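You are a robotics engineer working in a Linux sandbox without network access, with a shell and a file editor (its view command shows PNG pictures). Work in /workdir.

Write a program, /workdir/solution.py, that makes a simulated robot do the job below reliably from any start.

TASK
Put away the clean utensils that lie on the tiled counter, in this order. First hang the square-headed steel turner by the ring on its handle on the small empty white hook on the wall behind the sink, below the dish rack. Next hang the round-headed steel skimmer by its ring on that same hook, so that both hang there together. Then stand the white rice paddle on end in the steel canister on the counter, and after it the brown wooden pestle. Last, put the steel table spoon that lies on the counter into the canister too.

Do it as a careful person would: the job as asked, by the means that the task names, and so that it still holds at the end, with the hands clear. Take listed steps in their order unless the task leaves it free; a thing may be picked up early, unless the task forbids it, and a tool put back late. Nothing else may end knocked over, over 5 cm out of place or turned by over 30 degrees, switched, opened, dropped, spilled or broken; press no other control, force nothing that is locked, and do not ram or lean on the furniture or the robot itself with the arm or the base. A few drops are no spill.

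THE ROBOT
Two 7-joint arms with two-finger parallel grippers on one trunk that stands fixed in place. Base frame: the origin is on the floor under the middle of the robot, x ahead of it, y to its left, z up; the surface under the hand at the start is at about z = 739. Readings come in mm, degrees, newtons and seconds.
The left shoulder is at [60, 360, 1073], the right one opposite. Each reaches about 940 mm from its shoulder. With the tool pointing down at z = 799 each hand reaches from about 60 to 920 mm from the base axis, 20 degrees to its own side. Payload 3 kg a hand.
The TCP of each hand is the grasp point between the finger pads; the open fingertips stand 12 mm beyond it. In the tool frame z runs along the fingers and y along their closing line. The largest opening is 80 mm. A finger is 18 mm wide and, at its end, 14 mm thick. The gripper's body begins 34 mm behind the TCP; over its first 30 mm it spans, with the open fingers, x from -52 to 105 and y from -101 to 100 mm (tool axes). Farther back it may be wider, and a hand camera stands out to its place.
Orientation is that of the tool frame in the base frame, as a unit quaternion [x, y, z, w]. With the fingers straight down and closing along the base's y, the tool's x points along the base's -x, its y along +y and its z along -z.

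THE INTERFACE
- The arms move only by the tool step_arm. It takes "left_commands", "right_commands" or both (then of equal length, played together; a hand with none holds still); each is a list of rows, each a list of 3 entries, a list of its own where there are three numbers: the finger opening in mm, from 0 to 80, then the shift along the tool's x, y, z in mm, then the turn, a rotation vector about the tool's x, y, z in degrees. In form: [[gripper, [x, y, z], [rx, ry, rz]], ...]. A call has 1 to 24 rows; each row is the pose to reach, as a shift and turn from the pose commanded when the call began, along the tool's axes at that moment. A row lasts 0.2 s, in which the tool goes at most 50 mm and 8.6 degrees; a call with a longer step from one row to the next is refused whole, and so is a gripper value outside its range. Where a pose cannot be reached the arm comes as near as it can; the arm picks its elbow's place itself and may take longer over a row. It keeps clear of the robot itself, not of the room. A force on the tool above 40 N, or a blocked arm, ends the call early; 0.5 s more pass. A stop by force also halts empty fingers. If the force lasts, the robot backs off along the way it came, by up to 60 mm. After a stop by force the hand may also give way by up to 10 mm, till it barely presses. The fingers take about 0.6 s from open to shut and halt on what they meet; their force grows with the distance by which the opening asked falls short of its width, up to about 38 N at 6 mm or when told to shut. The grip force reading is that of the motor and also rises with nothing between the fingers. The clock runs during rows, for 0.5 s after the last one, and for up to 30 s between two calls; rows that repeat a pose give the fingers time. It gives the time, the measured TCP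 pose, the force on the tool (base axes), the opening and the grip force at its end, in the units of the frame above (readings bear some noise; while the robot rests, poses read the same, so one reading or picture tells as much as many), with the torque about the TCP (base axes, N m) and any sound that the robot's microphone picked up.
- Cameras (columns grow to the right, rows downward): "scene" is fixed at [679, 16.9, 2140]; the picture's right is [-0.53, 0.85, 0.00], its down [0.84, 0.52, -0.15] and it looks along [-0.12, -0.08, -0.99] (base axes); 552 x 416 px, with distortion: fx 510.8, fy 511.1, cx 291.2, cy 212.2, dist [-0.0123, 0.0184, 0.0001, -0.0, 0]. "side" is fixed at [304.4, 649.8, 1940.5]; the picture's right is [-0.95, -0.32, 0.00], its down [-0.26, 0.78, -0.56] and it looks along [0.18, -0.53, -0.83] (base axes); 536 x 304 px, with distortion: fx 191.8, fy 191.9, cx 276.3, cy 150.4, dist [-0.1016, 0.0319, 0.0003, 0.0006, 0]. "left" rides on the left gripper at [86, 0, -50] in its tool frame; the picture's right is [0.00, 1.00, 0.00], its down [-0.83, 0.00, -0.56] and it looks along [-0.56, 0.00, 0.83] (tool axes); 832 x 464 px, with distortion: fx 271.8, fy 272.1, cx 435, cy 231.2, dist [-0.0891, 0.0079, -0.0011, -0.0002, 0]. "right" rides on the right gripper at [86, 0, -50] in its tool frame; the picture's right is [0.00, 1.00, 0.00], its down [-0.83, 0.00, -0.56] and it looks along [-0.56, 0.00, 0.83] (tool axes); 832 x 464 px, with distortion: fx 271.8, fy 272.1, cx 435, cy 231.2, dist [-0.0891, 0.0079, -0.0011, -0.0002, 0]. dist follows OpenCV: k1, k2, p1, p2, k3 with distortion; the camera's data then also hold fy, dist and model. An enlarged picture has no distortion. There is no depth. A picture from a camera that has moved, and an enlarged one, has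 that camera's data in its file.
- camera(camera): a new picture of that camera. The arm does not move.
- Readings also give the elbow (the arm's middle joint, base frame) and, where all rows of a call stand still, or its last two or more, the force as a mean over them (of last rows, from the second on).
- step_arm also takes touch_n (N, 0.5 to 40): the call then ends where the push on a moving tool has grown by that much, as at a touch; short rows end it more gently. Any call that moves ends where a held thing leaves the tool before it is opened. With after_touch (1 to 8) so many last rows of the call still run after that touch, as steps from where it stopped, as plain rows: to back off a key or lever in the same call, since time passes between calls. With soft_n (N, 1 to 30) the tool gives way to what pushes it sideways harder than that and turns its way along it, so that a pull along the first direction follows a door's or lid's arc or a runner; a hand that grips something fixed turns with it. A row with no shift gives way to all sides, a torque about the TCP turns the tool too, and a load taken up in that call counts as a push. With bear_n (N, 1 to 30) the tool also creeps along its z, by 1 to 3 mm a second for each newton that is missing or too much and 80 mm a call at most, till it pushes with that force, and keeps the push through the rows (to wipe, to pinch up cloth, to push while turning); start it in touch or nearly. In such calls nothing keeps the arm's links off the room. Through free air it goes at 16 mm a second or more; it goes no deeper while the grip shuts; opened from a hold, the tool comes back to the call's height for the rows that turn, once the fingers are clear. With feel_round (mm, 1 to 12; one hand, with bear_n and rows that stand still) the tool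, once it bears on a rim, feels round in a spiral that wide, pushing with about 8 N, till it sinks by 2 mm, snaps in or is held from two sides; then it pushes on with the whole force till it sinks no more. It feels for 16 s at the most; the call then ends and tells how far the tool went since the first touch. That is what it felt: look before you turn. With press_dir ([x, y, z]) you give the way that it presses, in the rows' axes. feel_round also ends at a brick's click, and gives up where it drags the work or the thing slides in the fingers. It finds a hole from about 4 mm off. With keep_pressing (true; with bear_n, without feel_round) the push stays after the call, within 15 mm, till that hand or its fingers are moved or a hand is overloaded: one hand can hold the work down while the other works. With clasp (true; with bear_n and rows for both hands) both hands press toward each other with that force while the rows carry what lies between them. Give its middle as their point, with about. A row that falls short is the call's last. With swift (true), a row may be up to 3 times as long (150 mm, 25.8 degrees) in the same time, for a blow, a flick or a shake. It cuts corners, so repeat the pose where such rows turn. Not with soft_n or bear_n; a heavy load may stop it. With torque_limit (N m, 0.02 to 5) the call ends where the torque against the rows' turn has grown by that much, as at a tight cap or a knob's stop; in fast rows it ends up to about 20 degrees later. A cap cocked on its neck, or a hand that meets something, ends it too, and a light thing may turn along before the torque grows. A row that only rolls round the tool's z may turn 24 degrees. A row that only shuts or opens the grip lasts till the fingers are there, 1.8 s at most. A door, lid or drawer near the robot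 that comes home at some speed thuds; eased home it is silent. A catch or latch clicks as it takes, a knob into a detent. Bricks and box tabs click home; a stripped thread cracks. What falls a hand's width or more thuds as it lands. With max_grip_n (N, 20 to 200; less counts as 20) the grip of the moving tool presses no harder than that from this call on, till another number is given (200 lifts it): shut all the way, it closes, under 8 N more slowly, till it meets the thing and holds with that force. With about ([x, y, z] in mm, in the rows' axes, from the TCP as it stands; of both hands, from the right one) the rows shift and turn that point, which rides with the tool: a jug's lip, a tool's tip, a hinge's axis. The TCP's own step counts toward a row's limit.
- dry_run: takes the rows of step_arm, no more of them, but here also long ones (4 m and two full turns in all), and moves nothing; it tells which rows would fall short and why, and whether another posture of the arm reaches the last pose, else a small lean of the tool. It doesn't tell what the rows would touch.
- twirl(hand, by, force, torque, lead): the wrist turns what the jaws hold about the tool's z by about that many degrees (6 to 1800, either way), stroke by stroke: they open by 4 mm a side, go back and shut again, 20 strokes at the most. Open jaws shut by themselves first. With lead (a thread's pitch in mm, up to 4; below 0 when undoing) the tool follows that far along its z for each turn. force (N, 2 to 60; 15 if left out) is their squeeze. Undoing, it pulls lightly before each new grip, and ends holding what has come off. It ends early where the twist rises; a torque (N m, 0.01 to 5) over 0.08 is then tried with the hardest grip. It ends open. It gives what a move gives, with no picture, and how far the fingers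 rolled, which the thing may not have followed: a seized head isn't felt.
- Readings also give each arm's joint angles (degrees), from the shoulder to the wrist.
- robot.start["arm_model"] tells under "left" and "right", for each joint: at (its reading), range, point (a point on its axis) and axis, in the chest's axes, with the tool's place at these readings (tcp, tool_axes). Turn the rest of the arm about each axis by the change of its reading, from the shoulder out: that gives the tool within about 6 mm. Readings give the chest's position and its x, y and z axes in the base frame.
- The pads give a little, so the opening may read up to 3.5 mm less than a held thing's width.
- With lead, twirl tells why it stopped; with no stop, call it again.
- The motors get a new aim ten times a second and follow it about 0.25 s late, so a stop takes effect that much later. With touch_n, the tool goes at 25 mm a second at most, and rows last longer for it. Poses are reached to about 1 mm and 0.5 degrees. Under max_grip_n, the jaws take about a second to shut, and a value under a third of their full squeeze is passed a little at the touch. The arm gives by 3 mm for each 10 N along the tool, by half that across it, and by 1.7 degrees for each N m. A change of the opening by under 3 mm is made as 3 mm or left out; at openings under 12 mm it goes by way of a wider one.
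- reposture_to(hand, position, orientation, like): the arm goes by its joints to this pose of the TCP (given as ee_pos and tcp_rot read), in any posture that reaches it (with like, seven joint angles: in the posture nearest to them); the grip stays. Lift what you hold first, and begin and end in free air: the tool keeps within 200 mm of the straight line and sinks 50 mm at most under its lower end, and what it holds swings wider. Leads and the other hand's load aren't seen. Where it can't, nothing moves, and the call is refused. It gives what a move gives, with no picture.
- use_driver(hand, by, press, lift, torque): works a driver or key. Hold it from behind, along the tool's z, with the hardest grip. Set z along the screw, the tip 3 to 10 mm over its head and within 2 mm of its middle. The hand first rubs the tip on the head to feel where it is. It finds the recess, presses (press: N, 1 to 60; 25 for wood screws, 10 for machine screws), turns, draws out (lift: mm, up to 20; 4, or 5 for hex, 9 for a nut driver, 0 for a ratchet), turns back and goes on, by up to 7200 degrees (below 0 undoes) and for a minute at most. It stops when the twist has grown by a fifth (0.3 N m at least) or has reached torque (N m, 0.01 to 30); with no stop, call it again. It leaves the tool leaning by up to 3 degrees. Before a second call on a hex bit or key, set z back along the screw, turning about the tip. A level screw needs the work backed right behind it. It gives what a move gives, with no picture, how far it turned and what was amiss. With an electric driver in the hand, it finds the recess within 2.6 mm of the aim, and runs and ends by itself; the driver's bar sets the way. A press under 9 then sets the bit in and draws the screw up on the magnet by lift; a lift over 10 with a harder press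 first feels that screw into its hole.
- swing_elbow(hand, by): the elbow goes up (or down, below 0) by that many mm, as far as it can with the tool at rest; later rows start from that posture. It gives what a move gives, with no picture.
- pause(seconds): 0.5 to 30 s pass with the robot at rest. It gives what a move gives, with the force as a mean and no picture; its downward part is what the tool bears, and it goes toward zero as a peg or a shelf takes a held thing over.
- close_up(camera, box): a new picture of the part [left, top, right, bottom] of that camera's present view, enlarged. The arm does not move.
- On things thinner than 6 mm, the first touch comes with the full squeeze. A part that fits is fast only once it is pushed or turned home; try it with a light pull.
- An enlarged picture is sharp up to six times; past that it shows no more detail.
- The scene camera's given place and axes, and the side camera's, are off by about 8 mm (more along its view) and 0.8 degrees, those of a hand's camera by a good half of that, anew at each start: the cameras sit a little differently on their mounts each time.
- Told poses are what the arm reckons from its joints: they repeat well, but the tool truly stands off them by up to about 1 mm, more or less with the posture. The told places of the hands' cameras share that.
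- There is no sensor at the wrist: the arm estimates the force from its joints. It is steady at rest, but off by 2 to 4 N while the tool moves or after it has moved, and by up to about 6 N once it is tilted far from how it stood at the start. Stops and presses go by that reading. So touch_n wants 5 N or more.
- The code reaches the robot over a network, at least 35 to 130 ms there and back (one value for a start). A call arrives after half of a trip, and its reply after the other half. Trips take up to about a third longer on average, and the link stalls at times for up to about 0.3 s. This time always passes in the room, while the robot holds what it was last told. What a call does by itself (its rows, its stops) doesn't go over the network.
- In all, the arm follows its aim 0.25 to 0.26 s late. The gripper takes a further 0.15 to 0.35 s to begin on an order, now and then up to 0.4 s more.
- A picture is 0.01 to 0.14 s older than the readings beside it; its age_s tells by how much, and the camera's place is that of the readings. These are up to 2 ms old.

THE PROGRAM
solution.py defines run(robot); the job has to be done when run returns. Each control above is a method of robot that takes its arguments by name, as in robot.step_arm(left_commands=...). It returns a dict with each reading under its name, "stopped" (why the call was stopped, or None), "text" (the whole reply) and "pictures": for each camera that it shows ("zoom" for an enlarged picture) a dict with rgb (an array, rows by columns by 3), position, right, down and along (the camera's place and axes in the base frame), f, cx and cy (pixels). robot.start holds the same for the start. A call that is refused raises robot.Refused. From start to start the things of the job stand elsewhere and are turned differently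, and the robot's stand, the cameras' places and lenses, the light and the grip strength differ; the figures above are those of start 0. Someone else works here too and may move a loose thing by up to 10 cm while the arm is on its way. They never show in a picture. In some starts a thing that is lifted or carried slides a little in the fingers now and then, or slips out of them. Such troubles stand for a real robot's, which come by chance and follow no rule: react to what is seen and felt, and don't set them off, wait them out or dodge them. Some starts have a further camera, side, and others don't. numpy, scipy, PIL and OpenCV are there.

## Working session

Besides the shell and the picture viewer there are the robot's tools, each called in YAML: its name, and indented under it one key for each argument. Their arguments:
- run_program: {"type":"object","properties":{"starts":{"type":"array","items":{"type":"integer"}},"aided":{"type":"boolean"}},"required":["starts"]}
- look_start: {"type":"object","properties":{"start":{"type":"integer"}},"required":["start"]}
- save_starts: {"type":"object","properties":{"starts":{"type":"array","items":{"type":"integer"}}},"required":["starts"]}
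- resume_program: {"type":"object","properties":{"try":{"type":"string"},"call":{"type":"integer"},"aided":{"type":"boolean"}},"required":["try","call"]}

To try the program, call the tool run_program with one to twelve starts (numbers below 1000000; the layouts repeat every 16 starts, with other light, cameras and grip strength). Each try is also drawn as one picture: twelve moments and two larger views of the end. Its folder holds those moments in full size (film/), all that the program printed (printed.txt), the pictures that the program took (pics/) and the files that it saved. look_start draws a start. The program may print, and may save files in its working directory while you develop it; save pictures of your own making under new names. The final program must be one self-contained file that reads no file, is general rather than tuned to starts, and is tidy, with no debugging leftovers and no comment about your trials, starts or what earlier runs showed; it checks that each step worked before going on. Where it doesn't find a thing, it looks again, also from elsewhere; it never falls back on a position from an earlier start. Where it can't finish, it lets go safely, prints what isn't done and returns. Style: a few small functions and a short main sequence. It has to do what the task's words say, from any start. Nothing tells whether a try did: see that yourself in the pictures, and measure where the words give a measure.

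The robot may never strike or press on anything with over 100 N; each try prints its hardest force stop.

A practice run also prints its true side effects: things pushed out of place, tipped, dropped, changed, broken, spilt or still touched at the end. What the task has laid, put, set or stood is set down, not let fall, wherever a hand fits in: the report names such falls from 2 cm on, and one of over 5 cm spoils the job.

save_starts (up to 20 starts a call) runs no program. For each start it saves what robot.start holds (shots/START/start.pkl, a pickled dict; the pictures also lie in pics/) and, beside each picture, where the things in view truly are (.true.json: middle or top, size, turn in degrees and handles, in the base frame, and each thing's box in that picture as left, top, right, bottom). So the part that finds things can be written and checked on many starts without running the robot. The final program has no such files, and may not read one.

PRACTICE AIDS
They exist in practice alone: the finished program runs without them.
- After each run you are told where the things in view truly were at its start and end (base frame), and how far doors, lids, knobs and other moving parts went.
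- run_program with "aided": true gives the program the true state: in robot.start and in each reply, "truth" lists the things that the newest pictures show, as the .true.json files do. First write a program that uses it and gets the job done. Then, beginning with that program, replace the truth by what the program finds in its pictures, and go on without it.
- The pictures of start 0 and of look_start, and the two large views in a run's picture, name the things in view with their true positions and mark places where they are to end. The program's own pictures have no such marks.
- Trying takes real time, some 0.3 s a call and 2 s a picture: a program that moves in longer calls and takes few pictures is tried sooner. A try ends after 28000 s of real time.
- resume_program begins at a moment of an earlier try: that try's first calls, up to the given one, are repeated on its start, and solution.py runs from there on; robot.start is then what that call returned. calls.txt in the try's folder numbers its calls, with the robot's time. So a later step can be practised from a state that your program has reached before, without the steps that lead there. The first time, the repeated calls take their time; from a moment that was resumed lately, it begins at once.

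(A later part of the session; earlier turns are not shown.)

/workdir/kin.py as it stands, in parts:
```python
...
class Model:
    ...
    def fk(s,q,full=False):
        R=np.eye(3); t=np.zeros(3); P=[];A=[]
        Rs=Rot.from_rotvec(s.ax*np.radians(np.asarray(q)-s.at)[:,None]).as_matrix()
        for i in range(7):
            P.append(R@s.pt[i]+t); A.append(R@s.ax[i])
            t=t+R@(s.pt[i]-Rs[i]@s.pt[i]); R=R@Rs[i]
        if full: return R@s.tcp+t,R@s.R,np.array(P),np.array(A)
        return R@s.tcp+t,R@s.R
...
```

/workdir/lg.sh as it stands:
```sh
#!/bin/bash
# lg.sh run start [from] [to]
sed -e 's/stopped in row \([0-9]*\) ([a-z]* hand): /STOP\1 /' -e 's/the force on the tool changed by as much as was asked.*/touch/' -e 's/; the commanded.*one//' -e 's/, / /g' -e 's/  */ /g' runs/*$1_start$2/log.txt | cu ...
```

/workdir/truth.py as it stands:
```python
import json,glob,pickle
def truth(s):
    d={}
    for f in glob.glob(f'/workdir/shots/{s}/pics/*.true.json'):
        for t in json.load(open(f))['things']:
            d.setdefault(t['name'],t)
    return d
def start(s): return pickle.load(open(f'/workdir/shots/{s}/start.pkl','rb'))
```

run_program:
  starts: [36,37,38,39,40,47]
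  aided: true

```text
start 36: the program ran to its end; ended at 621 s after 366 calls; force stops 1, the hardest at 40 N; side effects: none; picture: runs/017_start36/film.png
truly, at the start (base frame, mm): steel turner middle [461.0, -30.0, 741.0], turned -90.0 degrees; white hook top [771.0, -454.0, 1175.0], turned -90.0 degrees; steel skimmer middle [463.0, 100.0, 741.0], turned -90.0 degrees; rice paddle middle [360.0, 225.0, 744.0], turned -139.0 degrees; rack pot top [606.0, 210.0, 743.0], turned 99.0 degrees; pestle middle [543.0, 412.0, 759.0], turned -90.0 degrees; table spoon middle [403.0, 541.0, 741.0], turned 43.0 degrees; steel canister middle [606.0, 210.0, 802.0], turned 99.0 degrees; rice bowl middle [660.0, -185.0, 1379.0], turned -90.0 degrees; rice bowl middle [660.0, -249.0, 1379.0], turned -90.0 degrees; rice bowl middle [660.0, -313.0, 1379.0], turned -90.0 degrees; steel dipper middle [752.0, 212.0, 1262.0], turned 0.0 degrees; rice bowl middle [660.0, -377.0, 1379.0], turned -90.0 degrees; towel loop middle [766.0, 122.0, 1381.0], turned -90.0 degrees; rice bowl middle [665.0, -265.0, 1606.0], turned -90.0 degrees; small cup middle [620.0, -443.0, 1353.0], turned 110.0 degrees
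truly, at the end (base frame, mm): steel turner middle [781.0, -454.0, 1057.0], turned 98.0 degrees; steel skimmer middle [765.0, -454.0, 1054.0], turned 102.0 degrees; rice paddle middle [632.0, 171.0, 833.0], turned 128.0 degrees; rack pot top [606.0, 210.0, 743.0], turned 99.0 degrees; pestle middle [628.0, 209.0, 829.0], turned -43.0 degrees; table spoon middle [597.0, 189.0, 805.0], turned 133.0 degrees; steel canister middle [606.0, 210.0, 802.0], turned 99.0 degrees; kitchen tap spout middle [686.0, -260.0, 976.0], turned to 0.0 degrees (shut -45.0, open 25.0); bag of garlic middle [689.0, 672.0, 1160.0], turned -90.0 degrees; hand towel middle [766.0, 485.0, 1158.0], its own corners [[751.0, 549.0, 1059.0], [764.0, 417.0, 1107.0], [775.0, 428.0, 1069.0], [785.0, 545.0, 1107.0]], 17% lying open; small cup middle [620.0, -443.0, 1353.0], turned 110.0 degrees; plastic colander middle [667.0, 570.0, 774.0], turned -90.0 degrees; rice bowl middle [660.0, -313.0, 1379.0], turned -90.0 degrees; rice bowl middle [660.0, -249.0, 1379.0], turned -90.0 degrees; rice bowl middle [660.0, -377.0, 1379.0], turned -90.0 degrees; steel dipper middle [752.0, 212.0, 1262.0], turned 0.0 degrees
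truly, parts that move: kitchen tap spout turns from -45 (shut) to 25 (open) degrees: 0 at the start, 0 to 0 on the way, 0 at the end; kitchen tap lever turns from 0 (shut) to 50 (open) degrees: 0 at the start, 0 to 0 on the way, 0 at the end
Trying again: the right arm did not get through
Trying again: the right arm did not get through
All five utensils are put away.

start 37: the program ran to its end; ended at 611 s after 310 calls; force stops 0; side effects: none; picture: runs/017_start37/film.png
truly, at the start (base frame, mm): steel turner middle [511.0, -80.0, 741.0], turned -90.0 degrees; white hook top [821.0, -504.0, 1175.0], turned -90.0 degrees; steel skimmer middle [513.0, 50.0, 741.0], turned -90.0 degrees; rice paddle middle [441.0, 175.0, 744.0], turned 138.0 degrees; rack pot top [664.0, 227.0, 743.0], turned 89.0 degrees; pestle middle [593.0, 363.0, 759.0], turned -90.0 degrees; table spoon middle [413.0, 346.0, 741.0], turned 52.0 degrees; steel canister middle [664.0, 227.0, 802.0], turned 89.0 degrees; rice bowl middle [710.0, -235.0, 1379.0], turned -90.0 degrees; rice bowl middle [710.0, -299.0, 1379.0], turned -90.0 degrees; rice bowl middle [710.0, -363.0, 1379.0], turned -90.0 degrees; rice bowl middle [710.0, -427.0, 1379.0], turned -90.0 degrees; steel dipper middle [802.0, 162.0, 1262.0], turned 0.0 degrees; small cup middle [670.0, -492.0, 1353.0], turned 110.0 degrees; towel loop middle [816.0, 72.0, 1381.0], turned -90.0 degrees; kitchen tap spout middle [736.0, -310.0, 976.0], turned to 0.0 degrees (shut -45.0, open 25.0)
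truly, at the end (base frame, mm): steel turner middle [831.0, -504.0, 1057.0], turned 97.0 degrees; white hook top [821.0, -504.0, 1175.0], turned -90.0 degrees; steel skimmer middle [817.0, -504.0, 1054.0], turned 102.0 degrees; rice paddle middle [691.0, 188.0, 834.0], turned 121.0 degrees; rack pot top [664.0, 227.0, 743.0], turned 89.0 degrees; pestle middle [686.0, 226.0, 829.0], turned -36.0 degrees; table spoon middle [618.0, 223.0, 821.0], turned 35.0 degrees; steel canister middle [664.0, 227.0, 802.0], turned 89.0 degrees; bag of garlic middle [739.0, 622.0, 1160.0], turned -90.0 degrees; hand towel middle [816.0, 435.0, 1158.0], its own corners [[801.0, 500.0, 1059.0], [814.0, 368.0, 1107.0], [825.0, 378.0, 1069.0], [835.0, 496.0, 1107.0]], 17% lying open; kitchen tap spout middle [736.0, -310.0, 976.0], turned to 0.0 degrees (shut -45.0, open 25.0); plastic colander middle [716.0, 520.0, 774.0], turned -90.0 degrees; steel dipper middle [802.0, 162.0, 1262.0], turned 0.0 degrees; rice bowl middle [710.0, -299.0, 1379.0], turned -90.0 degrees; rice bowl middle [710.0, -235.0, 1379.0], turned -90.0 degrees; small cup middle [670.0, -492.0, 1353.0], turned 110.0 degrees
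truly, parts that move: kitchen tap spout turns from -45 (shut) to 25 (open) degrees: 0 at the start, 0 to 0 on the way, 0 at the end; kitchen tap lever turns from 0 (shut) to 50 (open) degrees: 0 at the start, 0 to 0 on the way, 0 at the end
All five utensils are put away.

start 38: the program ran to its end; ended at 516 s after 266 calls; force stops 0; side effects: none; picture: runs/017_start38/film.png
truly, at the start (base frame, mm): steel turner middle [511.0, -80.0, 741.0], turned -90.0 degrees; white hook top [821.0, -504.0, 1175.0], turned -90.0 degrees; steel skimmer middle [513.0, 50.0, 741.0], turned -90.0 degrees; rice paddle middle [416.0, 219.0, 744.0], turned -76.0 degrees; rack pot top [638.0, 213.0, 743.0], turned 140.0 degrees; pestle middle [593.0, 362.0, 759.0], turned -90.0 degrees; table spoon middle [490.0, 483.0, 741.0], turned -31.0 degrees; steel canister middle [638.0, 213.0, 802.0], turned 140.0 degrees; hand towel middle [816.0, 435.0, 1158.0], its own corners [[801.0, 499.0, 1059.0], [814.0, 367.0, 1107.0], [825.0, 378.0, 1069.0], [835.0, 495.0, 1107.0]], 17% lying open; rice bowl middle [710.0, -235.0, 1379.0], turned -90.0 degrees; rice bowl middle [710.0, -299.0, 1379.0], turned -90.0 degrees; steel dipper middle [802.0, 162.0, 1262.0], turned 0.0 degrees; rice bowl middle [710.0, -363.0, 1379.0], turned -90.0 degrees; bag of garlic middle [739.0, 622.0, 1160.0], turned -90.0 degrees; rice bowl middle [710.0, -427.0, 1379.0], turned -90.0 degrees; small cup middle [670.0, -493.0, 1353.0], turned 110.0 degrees
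truly, at the end (base frame, mm): steel turner middle [829.0, -504.0, 1057.0], turned 99.0 degrees; white hook top [821.0, -504.0, 1175.0], turned -90.0 degrees; steel skimmer middle [821.0, -504.0, 1054.0], turned 99.0 degrees; rice paddle middle [665.0, 174.0, 834.0], turned 125.0 degrees; rack pot top [638.0, 213.0, 743.0], turned 140.0 degrees; pestle middle [660.0, 209.0, 829.0], turned -23.0 degrees; table spoon middle [630.0, 191.0, 806.0], turned 133.0 degrees; steel canister middle [638.0, 213.0, 802.0], turned 140.0 degrees; bag of garlic middle [739.0, 622.0, 1160.0], turned -90.0 degrees; hand towel middle [816.0, 435.0, 1158.0], its own corners [[801.0, 499.0, 1059.0], [814.0, 367.0, 1107.0], [825.0, 378.0, 1069.0], [835.0, 495.0, 1107.0]], 17% lying open; kitchen tap spout middle [736.0, -310.0, 976.0], turned to 0.0 degrees (shut -45.0, open 25.0); plastic colander middle [717.0, 520.0, 774.0], turned -90.0 degrees; steel dipper middle [802.0, 162.0, 1262.0], turned 0.0 degrees; rice bowl middle [710.0, -299.0, 1379.0], turned -90.0 degrees; rice bowl middle [710.0, -235.0, 1379.0], turned -90.0 degrees; small cup middle [670.0, -493.0, 1353.0], turned 110.0 degrees
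truly, parts that move: kitchen tap spout turns from -45 (shut) to 25 (open) degrees: 0 at the start, 0 to 0 on the way, 0 at the end; kitchen tap lever turns from 0 (shut) to 50 (open) degrees: 0 at the start, 0 to 0 on the way, 0 at the end
All five utensils are put away.

start 39: the program ran to its end; ended at 539 s after 271 calls; force stops 0; side effects: none; picture: runs/017_start39/film.png
truly, at the start (base frame, mm): steel turner middle [561.0, -80.0, 741.0], turned -90.0 degrees; white hook top [871.0, -504.0, 1175.0], turned -90.0 degrees; steel skimmer middle [563.0, 50.0, 741.0], turned -90.0 degrees; rice paddle middle [459.0, 303.0, 744.0], turned -52.0 degrees; rack pot top [697.0, 175.0, 743.0], turned -54.0 degrees; pestle middle [643.0, 363.0, 759.0], turned -90.0 degrees; table spoon middle [563.0, 507.0, 741.0], turned -55.0 degrees; steel canister middle [697.0, 175.0, 802.0], turned -54.0 degrees; steel dipper middle [852.0, 162.0, 1262.0], turned 0.0 degrees; rice bowl middle [760.0, -235.0, 1379.0], turned -90.0 degrees; rice bowl middle [760.0, -299.0, 1379.0], turned -90.0 degrees; hand towel middle [866.0, 435.0, 1158.0], its own corners [[851.0, 500.0, 1059.0], [864.0, 368.0, 1107.0], [875.0, 378.0, 1069.0], [885.0, 496.0, 1107.0]], 17% lying open; towel loop middle [866.0, 72.0, 1381.0], turned -90.0 degrees; rice bowl middle [760.0, -363.0, 1379.0], turned -90.0 degrees; hand towel middle [862.0, 69.0, 1187.0], its own corners [[839.0, 115.0, 1139.0], [856.0, 4.0, 1051.0], [866.0, 72.0, 1367.0], [882.0, 114.0, 1130.0]], 19% lying open; rice bowl middle [760.0, -427.0, 1379.0], turned -90.0 degrees
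truly, at the end (base frame, mm): steel turner middle [879.0, -504.0, 1057.0], turned 99.0 degrees; white hook top [871.0, -504.0, 1175.0], turned -90.0 degrees; steel skimmer middle [869.0, -505.0, 1054.0], turned 100.0 degrees; rice paddle middle [723.0, 136.0, 833.0], turned 136.0 degrees; pestle middle [717.0, 170.0, 829.0], turned -29.0 degrees; table spoon middle [657.0, 175.0, 823.0], turned 0.0 degrees; steel canister middle [697.0, 175.0, 802.0], turned -54.0 degrees; hand towel middle [866.0, 435.0, 1158.0], its own corners [[851.0, 500.0, 1059.0], [864.0, 368.0, 1107.0], [875.0, 378.0, 1069.0], [885.0, 496.0, 1107.0]], 17% lying open; bag of garlic middle [789.0, 622.0, 1160.0], turned -90.0 degrees; plastic colander middle [766.0, 520.0, 774.0], turned -90.0 degrees; steel dipper middle [852.0, 162.0, 1262.0], turned 0.0 degrees; kitchen tap spout middle [786.0, -310.0, 976.0], turned to 0.0 degrees (shut -45.0, open 25.0)
truly, parts that move: kitchen tap spout turns from -45 (shut) to 25 (open) degrees: 0 at the start, 0 to 0 on the way, 0 at the end; kitchen tap lever turns from 0 (shut) to 50 (open) degrees: 0 at the start, 0 to 0 on the way, 0 at the end; infrared hob dial turns from 0 (shut) to 180 (open) degrees: 0 at the start, 0 to 0 on the way, 0 at the end
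All five utensils are put away.

start 40: the program ran to its end; ended at 735 s after 671 calls; force stops 0; side effects: none; picture: runs/017_start40/film.png
truly, at the start (base frame, mm): steel turner middle [511.0, -80.0, 741.0], turned -90.0 degrees; white hook top [821.0, -504.0, 1175.0], turned -90.0 degrees; steel skimmer middle [513.0, 50.0, 741.0], turned -90.0 degrees; rice paddle middle [400.0, 180.0, 744.0], turned -57.0 degrees; rack pot top [645.0, 174.0, 743.0], turned 137.0 degrees; pestle middle [593.0, 362.0, 759.0], turned -90.0 degrees; table spoon middle [406.0, 605.0, 741.0], turned 34.0 degrees; steel canister middle [645.0, 174.0, 802.0], turned 137.0 degrees; rice bowl middle [710.0, -235.0, 1379.0], turned -90.0 degrees; rice bowl middle [710.0, -299.0, 1379.0], turned -90.0 degrees; steel dipper middle [802.0, 162.0, 1262.0], turned 0.0 degrees; towel loop middle [816.0, 435.0, 1375.0], turned -90.0 degrees; hand towel middle [816.0, 435.0, 1158.0], its own corners [[801.0, 499.0, 1059.0], [814.0, 367.0, 1107.0], [825.0, 378.0, 1069.0], [835.0, 495.0, 1107.0]], 17% lying open; rice bowl middle [710.0, -363.0, 1379.0], turned -90.0 degrees; rice bowl middle [710.0, -427.0, 1379.0], turned -90.0 degrees; hand towel middle [812.0, 69.0, 1187.0], its own corners [[789.0, 115.0, 1139.0], [806.0, 4.0, 1051.0], [816.0, 72.0, 1367.0], [832.0, 114.0, 1130.0]], 19% lying open
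truly, at the end (base frame, mm): steel turner middle [832.0, -504.0, 1057.0], turned 95.0 degrees; white hook top [821.0, -504.0, 1175.0], turned -90.0 degrees; steel skimmer middle [819.0, -505.0, 1054.0], turned 100.0 degrees; rice paddle middle [671.0, 135.0, 833.0], turned 131.0 degrees; rack pot top [645.0, 174.0, 743.0], turned 137.0 degrees; pestle middle [665.0, 169.0, 828.0], turned -24.0 degrees; table spoon middle [639.0, 186.0, 802.0], turned -135.0 degrees; steel canister middle [645.0, 174.0, 802.0], turned 137.0 degrees; hand towel middle [816.0, 435.0, 1158.0], its own corners [[801.0, 499.0, 1059.0], [814.0, 367.0, 1107.0], [825.0, 378.0, 1069.0], [835.0, 495.0, 1107.0]], 17% lying open; bag of garlic middle [739.0, 622.0, 1160.0], turned -90.0 degrees; kitchen tap spout middle [736.0, -310.0, 976.0], turned to 0.0 degrees (shut -45.0, open 25.0); plastic colander middle [717.0, 520.0, 774.0], turned -90.0 degrees; steel dipper middle [802.0, 162.0, 1262.0], turned 0.0 degrees; rice bowl middle [710.0, -299.0, 1379.0], turned -90.0 degrees; rice bowl middle [710.0, -235.0, 1379.0], turned -90.0 degrees; small cup middle [670.0, -493.0, 1353.0], turned 110.0 degrees
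truly, parts that move: kitchen tap spout turns from -45 (shut) to 25 (open) degrees: 0 at the start, 0 to 0 on the way, 0 at the end; kitchen tap lever turns from 0 (shut) to 50 (open) degrees: 0 at the start, 0 to 0 on the way, 0 at the end
Trying again: the turner is not in the hand
Trying again: the spoon is not seen in its place
Trying again: the spoon is not seen in its place
Trying again: the spoon is not seen in its place
Trying again: the spoon is not seen in its place
Trying again: the spoon is not seen in its place
Trying again: the spoon is not seen in its place
Trying again: the spoon is not seen in its place
Trying again: the spoon is not seen in its place
Stopped: the spoon could not be put away. Not put away: spoon.

start 47: the program ran to its end; ended at 616 s after 336 calls; force stops 0; side effects: none; picture: runs/017_start47/film.png
truly, at the start (base frame, mm): steel turner middle [511.0, -80.0, 741.0], turned -90.0 degrees; white hook top [821.0, -504.0, 1175.0], turned -90.0 degrees; steel skimmer middle [513.0, 50.0, 741.0], turned -90.0 degrees; rice paddle middle [431.0, 183.0, 744.0], turned 154.0 degrees; rack pot top [633.0, 191.0, 743.0], turned 70.0 degrees; pestle middle [593.0, 363.0, 759.0], turned -90.0 degrees; table spoon middle [466.0, 473.0, 741.0], turned 12.0 degrees; steel canister middle [633.0, 191.0, 802.0], turned 70.0 degrees; rice bowl middle [710.0, -235.0, 1379.0], turned -90.0 degrees; rice bowl middle [710.0, -299.0, 1379.0], turned -90.0 degrees; rice bowl middle [710.0, -363.0, 1379.0], turned -90.0 degrees; rice bowl middle [710.0, -427.0, 1379.0], turned -90.0 degrees; small cup middle [670.0, -492.0, 1353.0], turned 110.0 degrees; steel dipper middle [802.0, 162.0, 1262.0], turned 0.0 degrees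; rice bowl middle [715.0, -315.0, 1606.0], turned -90.0 degrees; hand towel middle [816.0, 435.0, 1158.0], its own corners [[801.0, 500.0, 1059.0], [814.0, 368.0, 1107.0], [825.0, 378.0, 1069.0], [835.0, 496.0, 1107.0]], 17% lying open
truly, at the end (base frame, mm): steel turner middle [827.0, -504.0, 1056.0], turned 100.0 degrees; white hook top [821.0, -504.0, 1175.0], turned -90.0 degrees; steel skimmer middle [821.0, -505.0, 1054.0], turned 100.0 degrees; rice paddle middle [662.0, 152.0, 835.0], turned 129.0 degrees; rack pot top [633.0, 191.0, 743.0], turned 70.0 degrees; pestle middle [656.0, 188.0, 829.0], turned -36.0 degrees; table spoon middle [625.0, 171.0, 806.0], turned 125.0 degrees; steel canister middle [633.0, 191.0, 802.0], turned 70.0 degrees; bag of garlic middle [739.0, 622.0, 1160.0], turned -90.0 degrees; hand towel middle [816.0, 435.0, 1158.0], its own corners [[801.0, 500.0, 1059.0], [814.0, 368.0, 1107.0], [825.0, 378.0, 1069.0], [835.0, 496.0, 1107.0]], 17% lying open; kitchen tap spout middle [736.0, -310.0, 976.0], turned to 0.0 degrees (shut -45.0, open 25.0); plastic colander middle [716.0, 520.0, 774.0], turned -90.0 degrees; steel dipper middle [802.0, 162.0, 1262.0], turned 0.0 degrees; rice bowl middle [710.0, -299.0, 1379.0], turned -90.0 degrees; rice bowl middle [710.0, -235.0, 1379.0], turned -90.0 degrees; small cup middle [670.0, -492.0, 1353.0], turned 110.0 degrees
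truly, parts that move: kitchen tap spout turns from -45 (shut) to 25 (open) degrees: 0 at the start, 0 to 0 on the way, 0 at the end; kitchen tap lever turns from 0 (shut) to 50 (open) degrees: 0 at the start, 0 to 0 on the way, 0 at the end
Trying again: the rice paddle is not in the hand
All five utensils are put away.
```

```bash
cd /workdir && for s in 36 37 38 39 40 47; do echo == $s; grep -h "mouth change" runs/017_start$s/log.txt | sed 's/mouth change//; s/  */ /g' | tr '\n' ';' ; echo; grep -h "find_hook" runs/017_start$s/log.txt | grep like | cut -c1-150; done; ./lg.sh 017 36 | grep -n -B6 -A4 TROUBLE
```

```text
== 36
 412.6 [0.128, 0.007, 0.0]; 458.1 [0.19, 0.163, 0.092]; 496.1 [0.0, 0.0, 0.0]; 537.9 [0.262, 0.151, 0.062]; 575.8 [0.0, 0.0, 0.0]; 621.1 [0.249, 0.189, 0.098];
  28.5    like get_ready>find_hook  v016 v019 (754.9 -454.2 1186.8 | 0.0 0.0 0.0) [0.55 0.79 0.91] 0.77 
== 37
 407.8 [0.12, 0.016, 0.0]; 450.6 [0.206, 0.158, 0.064]; 487.8 [0.0, 0.0, 0.0]; 530.9 [0.245, 0.151, 0.046]; 566.9 [0.0, 0.0, 0.0]; 611.3 [0.039, 0.029, 0.011];
  28.3    like get_ready>find_hook  v016 v019 (805.0 -502.4 1187.7 | 0.0 0.0 0.0) [0.58 0.63 0.79] 0.65 
== 38
 315.8 [0.09, 0.006, 0.003]; 358.8 [0.263, 0.14, 0.055]; 395.6 [0.0, 0.0, 0.0]; 435.9 [0.261, 0.181, 0.062]; 472.6 [0.008, 0.001, 0.0]; 516.4 [0.216, 0.13, 0.078];
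  29.1    like get_ready>find_hook  v016 v019 (804.8 -502.2 1187.2 | 0.0 0.0 0.0) [0.58 0.72 0.72] 0.70 
== 39
 329.6 [0.203, 0.03, 0.0]; 377.5 [0.245, 0.176, 0.098]; 415.6 [0.0, 0.0, 0.0]; 456.4 [0.301, 0.178, 0.094]; 492.7 [0.002, 0.0, 0.0]; 538.1 [0.079, 0.058, 0.03];
  28.5    like get_ready>find_hook  v016 v019 (855.7 -505.1 1188.0 | 0.0 0.0 0.0) [0.59 0.69 0.77] 0.69 
== 40
 339.5 [0.211, 0.081, 0.006]; 383.0 [0.258, 0.182, 0.132]; 419.4 [0.04, 0.002, 0.0]; 460.5 [0.413, 0.258, 0.133]; 499.6 [0.002, 0.0, 0.0]; 546.0 [0.006, 0.0, 0.0]; 573.4 [0.0, 0.0, 0.0]; 598.2 [0.0, 0.0, 0.0]; 623.5 [0.0, 0.0, 0.0]; 652.1 [0.002, 0.0, 0.0]; 679.3 [0.001, 0.0, 0.0]; 707.9 [0.0, 0.0, 0.0]; 735.4 [0.0, 0.0, 0.0];
  26.8    like get_ready>find_hook  v016 v019 (804.9 -507.0 1187.5 | 0.0 0.0 0.0) [0.54 0.63 0.75] 0.63 
== 47
 404.5 [0.16, 0.03, 0.003]; 446.6 [0.273, 0.171, 0.065]; 482.7 [0.002, 0.0, 0.0]; 523.4 [0.252, 0.149, 0.071]; 564.0 [0.001, 0.0, 0.0]; 615.5 [0.179, 0.127, 0.047];
  28.3    like get_ready>find_hook  v016 v019 (807.1 -504.6 1187.1 | 0.0 0.0 0.0) [0.59 0.73 0.79] 0.71 
36- 68.7 #47 r fetch>take>grip (424.6 -30.6 754.3 | y0.1) p34 [-18 60 54 114 -32 62 56] F [0.0 0.5 -1.7] gap 12.9 
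37- 68.7 like fetch>take>measure_hold turner v049 (348.5 -31.7 736.0 | 0.1 -3.9 1.3) [0.8 0.94] 0.83 TRUE [-0.6 -1.7 -2.5] tilt 90/-4 age 0
38- 68.7 hold change (-1.4 -1.1 -4.8 | 0.0 -3.7 1.2)
39- 74.8 #50 r fetch>take>trip (424.5 -29.8 793.5 | y0.6) p34 [-20 56 58 116 -29 65 56] F [0.4 -0.7 -3.1] gap 12.9 TRUE [-0.5 -1.8 -2.7] tilt 90/-4 age 0
40- 77.6 #51 r fetch>take>trip (450.7 -3.7 1059.9 | y0.0) p0 [-49 26 98 122 -28 65 63] F [-1.7 0.7 -2.1] gap 12.9 TRUE [-0.1 -1.6 -3. ] tilt 123/-38 age 0
41- 80.1 #52 r hang>move (471.2 -89.1 1069.8 | y-32.2) p21 [-64 32 100 122 -12 72 77] F [0.2 1.1 -1.9] gap 12.9 STOP10 the arm was blocked TRUE [-0.1 -1.5 -2.6] tilt 102/-17 age 0
42: 80.1 !! TROUBLE the right arm did not get through
43- 81.0 #53 r hang>trip (471.2 -87.9 1069.7 | y-31.3) p21 [-63 32 100 122 -13 72 76] F [0.2 0.3 -1.2] gap 12.9 STOP2 the arm was blocked TRUE [-0.9 -1.4 -3.6] tilt 103/-17 age 0
44- 83.3 #54 r hang>trip (452.6 -3.8 1058.8 | y-0.2) p0 [-49 24 98 122 -27 65 62] F [1.1 0.0 -0.4] gap 12.9 TRUE [ 0.1 -1.3 -2.9] tilt 123/-38 age 0
45- 83.3 dry ok
46- 83.3 dry ok
--
93- 189.7 #105 r hang>trip (495.8 -190.9 1080.3 | y-70.2) p45 [-106 20 116 132 29 66 69] F [0.0 0.3 -1.5] gap 39.9 
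94- 191.9 #106 r hang>trip (477.5 -118.6 1072.1 | y-43.2) p28 [-96 9 119 124 19 73 60] F [1.0 0.6 -0.3] gap 39.9 STOP8 the arm was blocked 
95- 194.7 #107 r hang>trip (450.8 -3.7 1059.5 | y-0.2) p-0 [-83 4 126 123 -4 59 46] F [1.2 -0.7 -1.1] gap 39.9 
96- 196.0 #108 r hangs>go_home (451.0 -3.6 1059.7 | y-0.2) p-0 [-83 4 126 123 -4 59 46] F [0.7 0.2 -1.4] gap 79.9 
97- 197.9 #109 r hangs>go_home (450.6 -4.5 1059.5 | y0.1) p0 [-48 28 98 122 -30 66 64] F [0.9 1.0 -0.2] gap 79.9 
98- 200.8 #110 r hangs>move (477.6 -117.6 1072.6 | y-42.4) p28 [-70 38 101 124 -10 71 83] F [0.5 0.1 -0.5] gap 79.9 STOP12 the force on the tool passed its limit at 40 N (the readings are from 
99: 200.8 !! TROUBLE the right arm did not get through
100- 201.8 #111 r hangs>trip (477.6 -116.0 1072.3 | y-41.9) p28 [-69 38 101 124 -11 71 83] F [0.3 0.6 -0.8] gap 79.9 STOP2 the arm was blocked 
101- 202.8 #112 r hangs>trip (476.7 -113.5 1071.9 | y-40.9) p27 [-68 38 101 124 -11 72 82] F [1.2 0.8 -1.2] gap 79.9 STOP2 the arm was blocked (hand on something outside); the commanded pose is 
102- 205.5 #113 r hangs>trip (450.9 -4.9 1059.8 | y0.1) p0 [-49 28 98 122 -30 66 64] F [-1.0 -0.4 -0.5] gap 79.9 
103- 206.3 #114 r fetch>go_home (451.1 -5.0 1059.7 | y-0.0) p0 [-49 28 98 122 -30 66 64] F [-0.8 0.2 -0.9] gap 79.9 
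```

View /workdir/runs/017_start40/film.png

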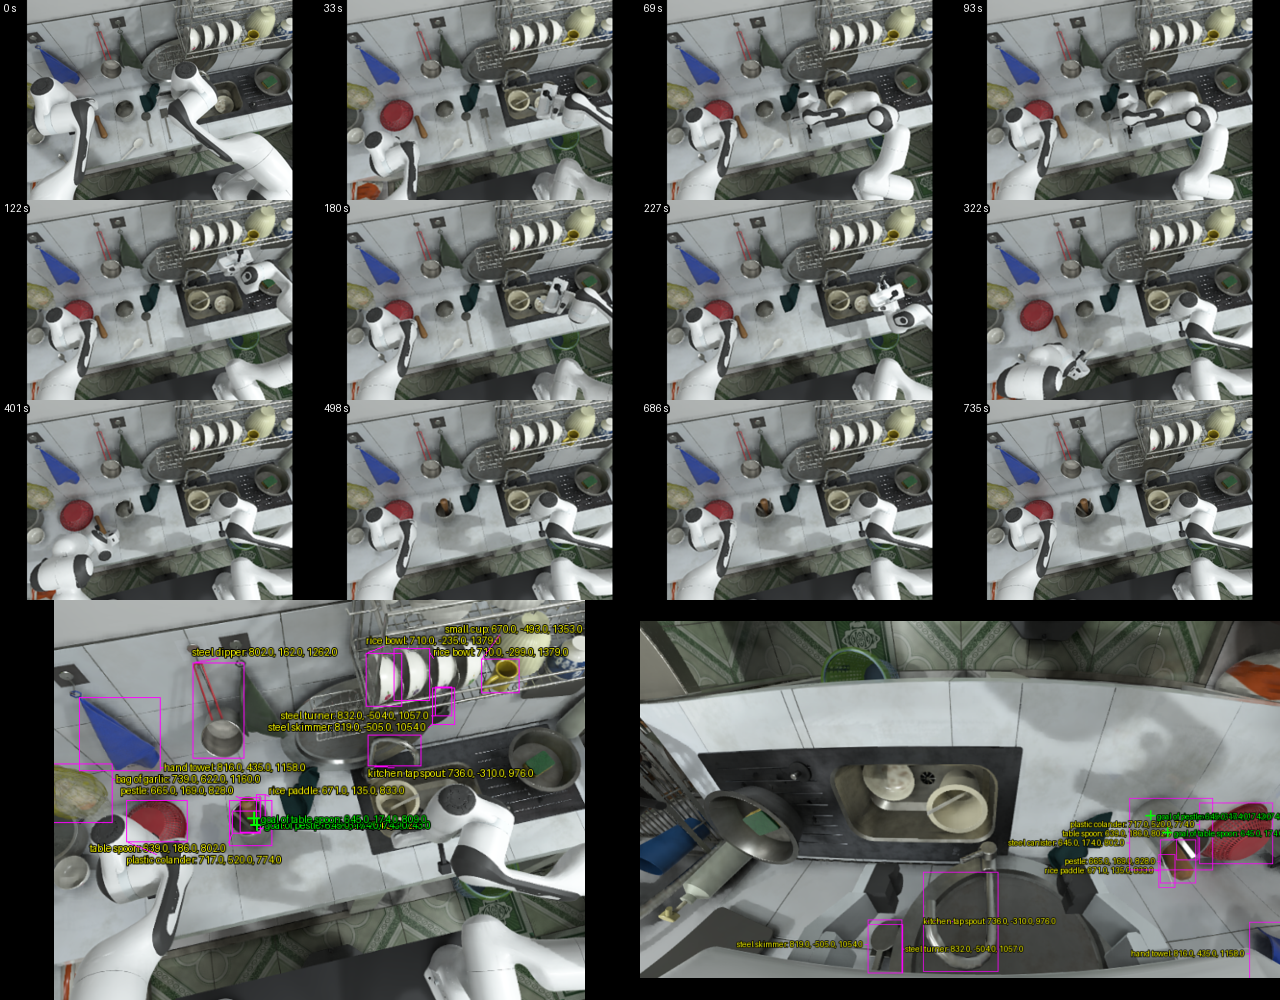

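```bash
cd /workdir && cat kin.py; grep -n "40 N\|outside" runs/017_start36/log.txt | cut -c1-260; grep -h "blocked" runs/016_start46/log.txt | cut -c1-200 | head -20; grep -h "like get_ready" runs/016_start46/log.txt | cut -c1-150; ls runs/017_start36/film; sed -n 108,114p runs/017_start36/calls.txt | cut -c1-600
```

```text
import numpy as np
from scipy.spatial.transform import Rotation as Rot
from scipy.optimize import least_squares
class Model:
    def __init__(s,m,chest=(0,0,1073)):
        s.at=np.array(m['at']); s.ax=np.array(m['axis']); s.ax/=np.linalg.norm(s.ax,axis=1)[:,None]
        s.pt=np.array(m['point'])+chest; s.rng=np.array(m['range']); s.tcp=np.array(m['tcp'])+chest; s.R=np.array(m['tool_axes']).T
    def fk(s,q,full=False):
        R=np.eye(3); t=np.zeros(3); P=[];A=[]
        Rs=Rot.from_rotvec(s.ax*np.radians(np.asarray(q)-s.at)[:,None]).as_matrix()
        for i in range(7):
            P.append(R@s.pt[i]+t); A.append(R@s.ax[i])
            t=t+R@(s.pt[i]-Rs[i]@s.pt[i]); R=R@Rs[i]
        if full: return R@s.tcp+t,R@s.R,np.array(P),np.array(A)
        return R@s.tcp+t,R@s.R
    def ik(s,p,R,q0,w=0.02,margin=3,it=60):
        q=np.clip(np.array(q0,float),s.rng[:,0]+margin,s.rng[:,1]-margin)
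        def f(q):
            a,B=s.fk(q)
            return np.r_[a-p,Rot.from_matrix(B@R.T).as_rotvec()*300,w*(q-q0)]
        r=least_squares(f,q,bounds=(s.rng[:,0]+margin-1e-6,s.rng[:,1]-margin+1e-6),max_nfev=it)
        return r.x,np.linalg.norm(r.fun[:6])
def frame(z,x):
    z=np.array(z,float);z/=np.linalg.norm(z);x=np.array(x,float);x=x-z*(x@z);x/=np.linalg.norm(x)
    return np.c_[x,np.cross(z,x),z]
98: 200.8 #110 r hangs>move (477.6 -117.6 1072.6 | y-42.4) p28 [-70, 38, 101, 124, -10, 71, 83] F [0.5, 0.1, -0.5] gap 79.9 stopped in row 12 (right hand): the force on the tool passed its limit at 40 N (the readings are from after th 
101: 202.8 #112 r hangs>trip (476.7 -113.5 1071.9 | y-40.9) p27 [-68, 38, 101, 124, -11, 72, 82] F [1.2, 0.8, -1.2] gap 79.9 stopped in row 2 (right hand): the arm was blocked (hand on something outside); the commanded pose is now the  
157: 262.7 #176 r hangs>trip (478.6 -120.7 1071.5 | y-43.3) p28 [-94, 9, 117, 124, 18, 73, 60] F [0.0, 0.4, 0.9] gap 79.9 stopped in row 3 (right hand): the arm was blocked (hand on something outside); the commanded pose is now the  
 107.3 #77 r hang>move (471.0 -89.7 1069.5 | y-32.0) p21 [-81, 9, 111, 122, 10, 72, 58] F [0.6, 0.2, -2.4] gap 13.0 stopped in row 9 (right hand): the arm was blocked; the commanded pose is now the me
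 162.2 #113 r hang>move (471.0 -88.0 1069.0 | y-30.8) p21 [-71, 16, 103, 122, 3, 71, 63] F [1.6, 0.3, -2.3] gap 13.0 stopped in row 9 (right hand): the arm was blocked; the commanded pose is now the m
 216.5 #149 r hang>move (476.3 -114.4 1072.6 | y-41.1) p27 [-40, -8, 60, 122, 30, 78, 49] F [-0.2, 0.1, -2.7] gap 13.0 stopped in row 12 (right hand): the arm was blocked; the commanded pose is now th
 351.6 #210 r hangs>trip (479.4 -129.3 1073.8 | y-46.0) p30 [-92, 12, 114, 124, 18, 72, 63] F [1.2, -0.9, -1.7] gap 39.8 stopped in row 12 (right hand): the arm was blocked; the commanded pose is now 
 352.4 #211 r hangs>trip (479.9 -128.0 1072.5 | y-45.2) p29 [-91, 12, 114, 124, 17, 72, 62] F [1.0, -0.9, -2.5] gap 39.8 stopped in row 2 (right hand): the arm was blocked; the commanded pose is now t
 353.4 #212 r hangs>trip (479.5 -126.5 1072.0 | y-44.4) p29 [-91, 12, 114, 124, 17, 72, 62] F [0.2, -0.7, -0.7] gap 39.8 stopped in row 2 (right hand): the arm was blocked; the commanded pose is now t
 354.3 #213 r fetch>go_home (479.4 -125.6 1071.2 | y-43.9) p29 [-91, 11, 114, 124, 17, 72, 61] F [0.1, -1.0, -1.1] gap 79.9 stopped in row 2 (right hand): the arm was blocked; the commanded pose is no
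 355.3 #214 r fetch>go_home (477.8 -122.6 1071.2 | y-42.3) p28 [-90, 12, 113, 124, 15, 72, 61] F [1.6, -0.9, -0.6] gap 79.9 stopped (right hand): the arm was blocked; the commanded pose is now the mea
 400.2 #249 r hang>move (476.7 -116.4 1071.8 | y-42.1) p27 [-48, -10, 66, 122, 33, 80, 47] F [0.2, -0.2, -1.2] gap 13.0 stopped in row 12 (right hand): the arm was blocked; the commanded pose is now t
 401.1 #250 r hang>trip (475.6 -115.6 1071.5 | y-41.4) p27 [-48, -11, 66, 122, 33, 80, 47] F [1.5, -0.6, -1.3] gap 13.0 stopped in row 2 (right hand): the arm was blocked; the commanded pose is now th
 402.7 #251 r hang>trip (473.0 -94.9 1070.1 | y-33.1) p22 [-47, -9, 70, 121, 27, 77, 45] F [1.8, -1.0, -1.3] gap 13.0 stopped in row 5 (right hand): the arm was blocked; the commanded pose is now the 
 514.8 #304 r hang>trip (477.7 -121.1 1071.8 | y-42.8) p28 [-92, 10, 115, 124, 17, 73, 60] F [0.7, -0.9, -1.0] gap 39.8 stopped in row 9 (right hand): the arm was blocked (hand on something outside); 
 520.2 #306 r hangs>move (473.2 -93.6 1070.5 | y-33.3) p22 [-89, 8, 117, 122, 13, 72, 57] F [0.9, 1.0, -1.1] gap 39.8 stopped in row 10 (right hand): the arm was blocked; the commanded pose is now the
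  27.3    like get_ready>find_hook  v015 v018 (755.4 -456.0 1186.2 | 0.0 0.0 0.0) [0.56 0.83 0.86] 0.66 
00_0s.png
01_28s.png
02_52s.png
03_86s.png
04_113s.png
05_149s.png
06_195s.png
07_245s.png
08_303s.png
09_407s.png
10_508s.png
11_621s.png
108 196.0 s step_arm
109 197.9 s reposture_to
110 200.8 s step_arm
111 201.8 s step_arm
112 202.8 s step_arm
113 205.5 s step_arm
114 206.3 s step_arm
```

View /workdir/runs/017_start36/film.png

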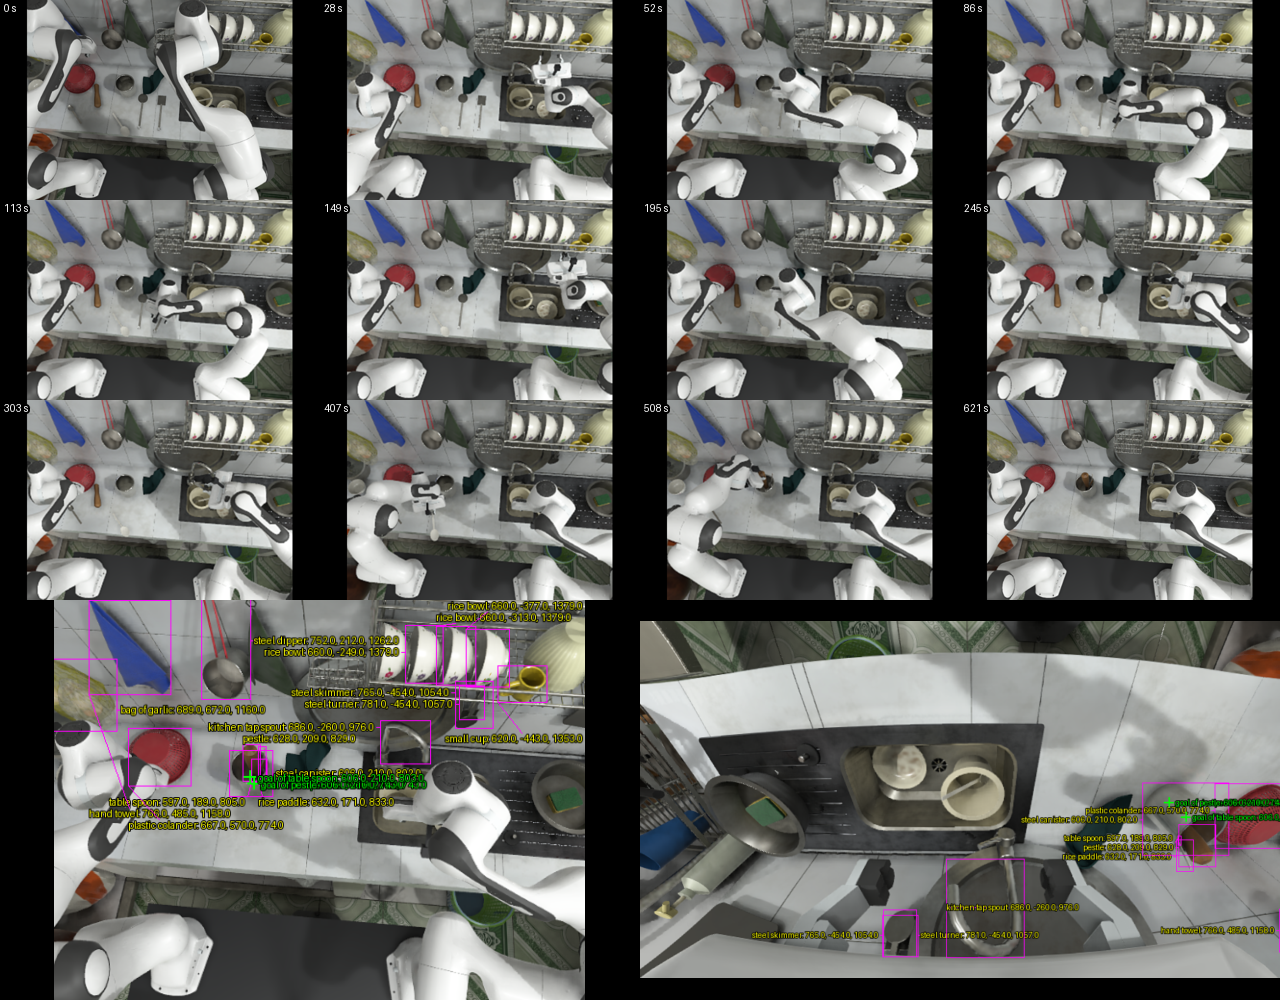

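```bash
cd /workdir && cat > t15.py <<'E'
from dev import *
from kin import Model
st=start(4); M=Model(st['arm_model']['right'])
for q in ([-70,38,101,124,-10,71,83],[-48,-10,66,122,33,80,47],[-94,9,117,124,18,73,60],[-64,32,100,122,-12,72,77],[-81,9,111,122,10,72,58],[-49,26,98,122,-28,65,63]):
    p,R,P,A=M.fk(q,True); print(q,p.round(0),'elbow',P[3].round(0),'wrist',P[5].round(0),A[5].round(2),'j7',P[6].round(0))
E
python3 t15.py
cat > solution.py <<'E'
import cv2
def run(robot):
    print(robot.start['text'])
    for c in ('scene','side','right','left'):
        try:
            r=robot.camera(camera=c); cv2.imwrite(c+'.png',r['pictures'][c]['rgb'][:,:,::-1])
        except Exception as e: print(e)
E
```

```text
[-70, 38, 101, 124, -10, 71, 83] [ 480. -121. 1072.] elbow [ 198. -503. 1332.] wrist [ 485. -245. 1259.] [-0.55  0.69  0.47] j7 [ 515. -153. 1160.]
[-48, -10, 66, 122, 33, 80, 47] [ 478. -117. 1074.] elbow [ 101. -293. 1390.] wrist [ 467. -195. 1285.] [-0.03  0.94  0.34] j7 [ 512. -149. 1162.]
[-94, 9, 117, 124, 18, 73, 60] [ 477. -121. 1068.] elbow [ 132. -378. 1391.] wrist [ 469. -214. 1272.] [-0.22  0.89  0.4 ] j7 [ 512. -152. 1156.]
[-64, 32, 100, 122, -12, 72, 77] [ 471.  -90. 1069.] elbow [ 201. -464. 1349.] wrist [ 473. -192. 1269.] [-0.64  0.68  0.35] j7 [ 502. -110. 1162.]
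[-81, 9, 111, 122, 10, 72, 58] [ 468.  -87. 1068.] elbow [ 139. -368. 1390.] wrist [ 456. -164. 1279.] [-0.41  0.86  0.29] j7 [ 499. -104. 1161.]
[-49, 26, 98, 122, -28, 65, 63] [ 451.   -5. 1057.] elbow [ 206. -403. 1362.] wrist [ 413.  -84. 1265.] [-0.89  0.46  0.01] j7 [ 452.   -6. 1157.]
```

resume_program:
  try: "017_start36"
  call: 110

```text
start 36: the program ran to its end; ended at 201 s after 4 calls; force stops 1, the hardest at 40 N; side effects: none; picture: runs/018_start36/film.png
truly, at the start (base frame, mm): steel turner middle [461.0, -30.0, 741.0], turned -90.0 degrees; white hook top [771.0, -454.0, 1175.0], turned -90.0 degrees; steel skimmer middle [463.0, 100.0, 741.0], turned -90.0 degrees; rice paddle middle [360.0, 225.0, 744.0], turned -139.0 degrees; rack pot top [606.0, 210.0, 743.0], turned 99.0 degrees; pestle middle [543.0, 412.0, 759.0], turned -90.0 degrees; table spoon middle [403.0, 541.0, 741.0], turned 43.0 degrees; steel canister middle [606.0, 210.0, 802.0], turned 99.0 degrees; rice bowl middle [660.0, -185.0, 1379.0], turned -90.0 degrees; rice bowl middle [660.0, -249.0, 1379.0], turned -90.0 degrees; rice bowl middle [660.0, -313.0, 1379.0], turned -90.0 degrees; steel dipper middle [752.0, 212.0, 1262.0], turned 0.0 degrees; rice bowl middle [660.0, -377.0, 1379.0], turned -90.0 degrees; towel loop middle [766.0, 122.0, 1381.0], turned -90.0 degrees; rice bowl middle [665.0, -265.0, 1606.0], turned -90.0 degrees; small cup middle [620.0, -443.0, 1353.0], turned 110.0 degrees
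truly, at the end (base frame, mm): steel turner middle [781.0, -454.0, 1057.0], turned 98.0 degrees; steel skimmer middle [463.0, 100.0, 741.0], turned -90.0 degrees; rice paddle middle [360.0, 225.0, 744.0], turned -139.0 degrees; rack pot top [606.0, 210.0, 743.0], turned 99.0 degrees; pestle middle [543.0, 412.0, 759.0], turned -90.0 degrees; table spoon middle [403.0, 541.0, 741.0], turned 43.0 degrees; steel canister middle [606.0, 210.0, 802.0], turned 99.0 degrees; kitchen tap spout middle [686.0, -260.0, 976.0], turned to 0.0 degrees (shut -45.0, open 25.0); round serving tray middle [770.0, -177.0, 990.0], turned -90.0 degrees; bag of garlic middle [689.0, 672.0, 1160.0], turned -90.0 degrees; hand towel middle [766.0, 485.0, 1158.0], its own corners [[751.0, 549.0, 1059.0], [764.0, 417.0, 1107.0], [775.0, 428.0, 1069.0], [785.0, 545.0, 1107.0]], 17% lying open; rice bowl middle [660.0, -185.0, 1379.0], turned -90.0 degrees; kitchen tap lever middle [679.0, -227.0, 788.0], turned to 0.0 degrees (shut 0.0, open 50.0); plastic colander middle [667.0, 570.0, 774.0], turned -90.0 degrees; rice bowl middle [660.0, -249.0, 1379.0], turned -90.0 degrees; hand towel middle [762.0, 119.0, 1187.0], its own corners [[739.0, 165.0, 1139.0], [756.0, 54.0, 1051.0], [766.0, 122.0, 1367.0], [782.0, 164.0, 1130.0]], 19% lying open
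truly, parts that move: kitchen tap spout turns from -45 (shut) to 25 (open) degrees: 0 at the start, 0 to 0 on the way, 0 at the end; kitchen tap lever turns from 0 (shut) to 50 (open) degrees: 0 at the start, 0 to 0 on the way, 0 at the end
t: 200.8
left_ee_pos: [450.5, 445.7, 1060.4]
left_tcp_rot: [0.0, 1.0, 0.0, 0.001]
left_wrist_force: [0.0, -1.1, -1.6]
left_torque: [0.22, 0.03, -0.18]
left_finger_gap: 80.0
left_finger_force: 0.0
left_joint angles: [-7.8, -25.3, -4.4, 146.2, -2.2, 59.0, -10.6]
left_elbow: [-1.0, 357.8, 1393.8]
right_ee_pos: [477.6, -117.4, 1072.5]
right_tcp_rot: [0.352, 0.904, 0.087, -0.226]
right_wrist_force: [0.5, 0.1, -0.5]
right_torque: [-0.08, -0.08, 0.12]
right_finger_gap: 79.9
right_finger_force: 0.0
right_joint angles: [-69.5, 38.1, 101.2, 123.9, -10.4, 71.2, 83.0]
right_elbow: [199.9, -503.0, 1332.1]
right joints allow a turn about the tool's z of: [60.0, -320.0]
the right wrist leant on something, up to 16 N
chest position: [0.0, -0.1, 1073.0]
chest axes: [[1.0, -0.0001, 0.0001], [0.0001, 1.0, 0.0], [-0.0001, 0.0, 1.0]]
stops so far: 4, the hardest at 40 N
stopped in row 12 (right hand): the force on the tool passed its limit at 40 N (the readings are from after the stop); the commanded pose is now the measured one
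```

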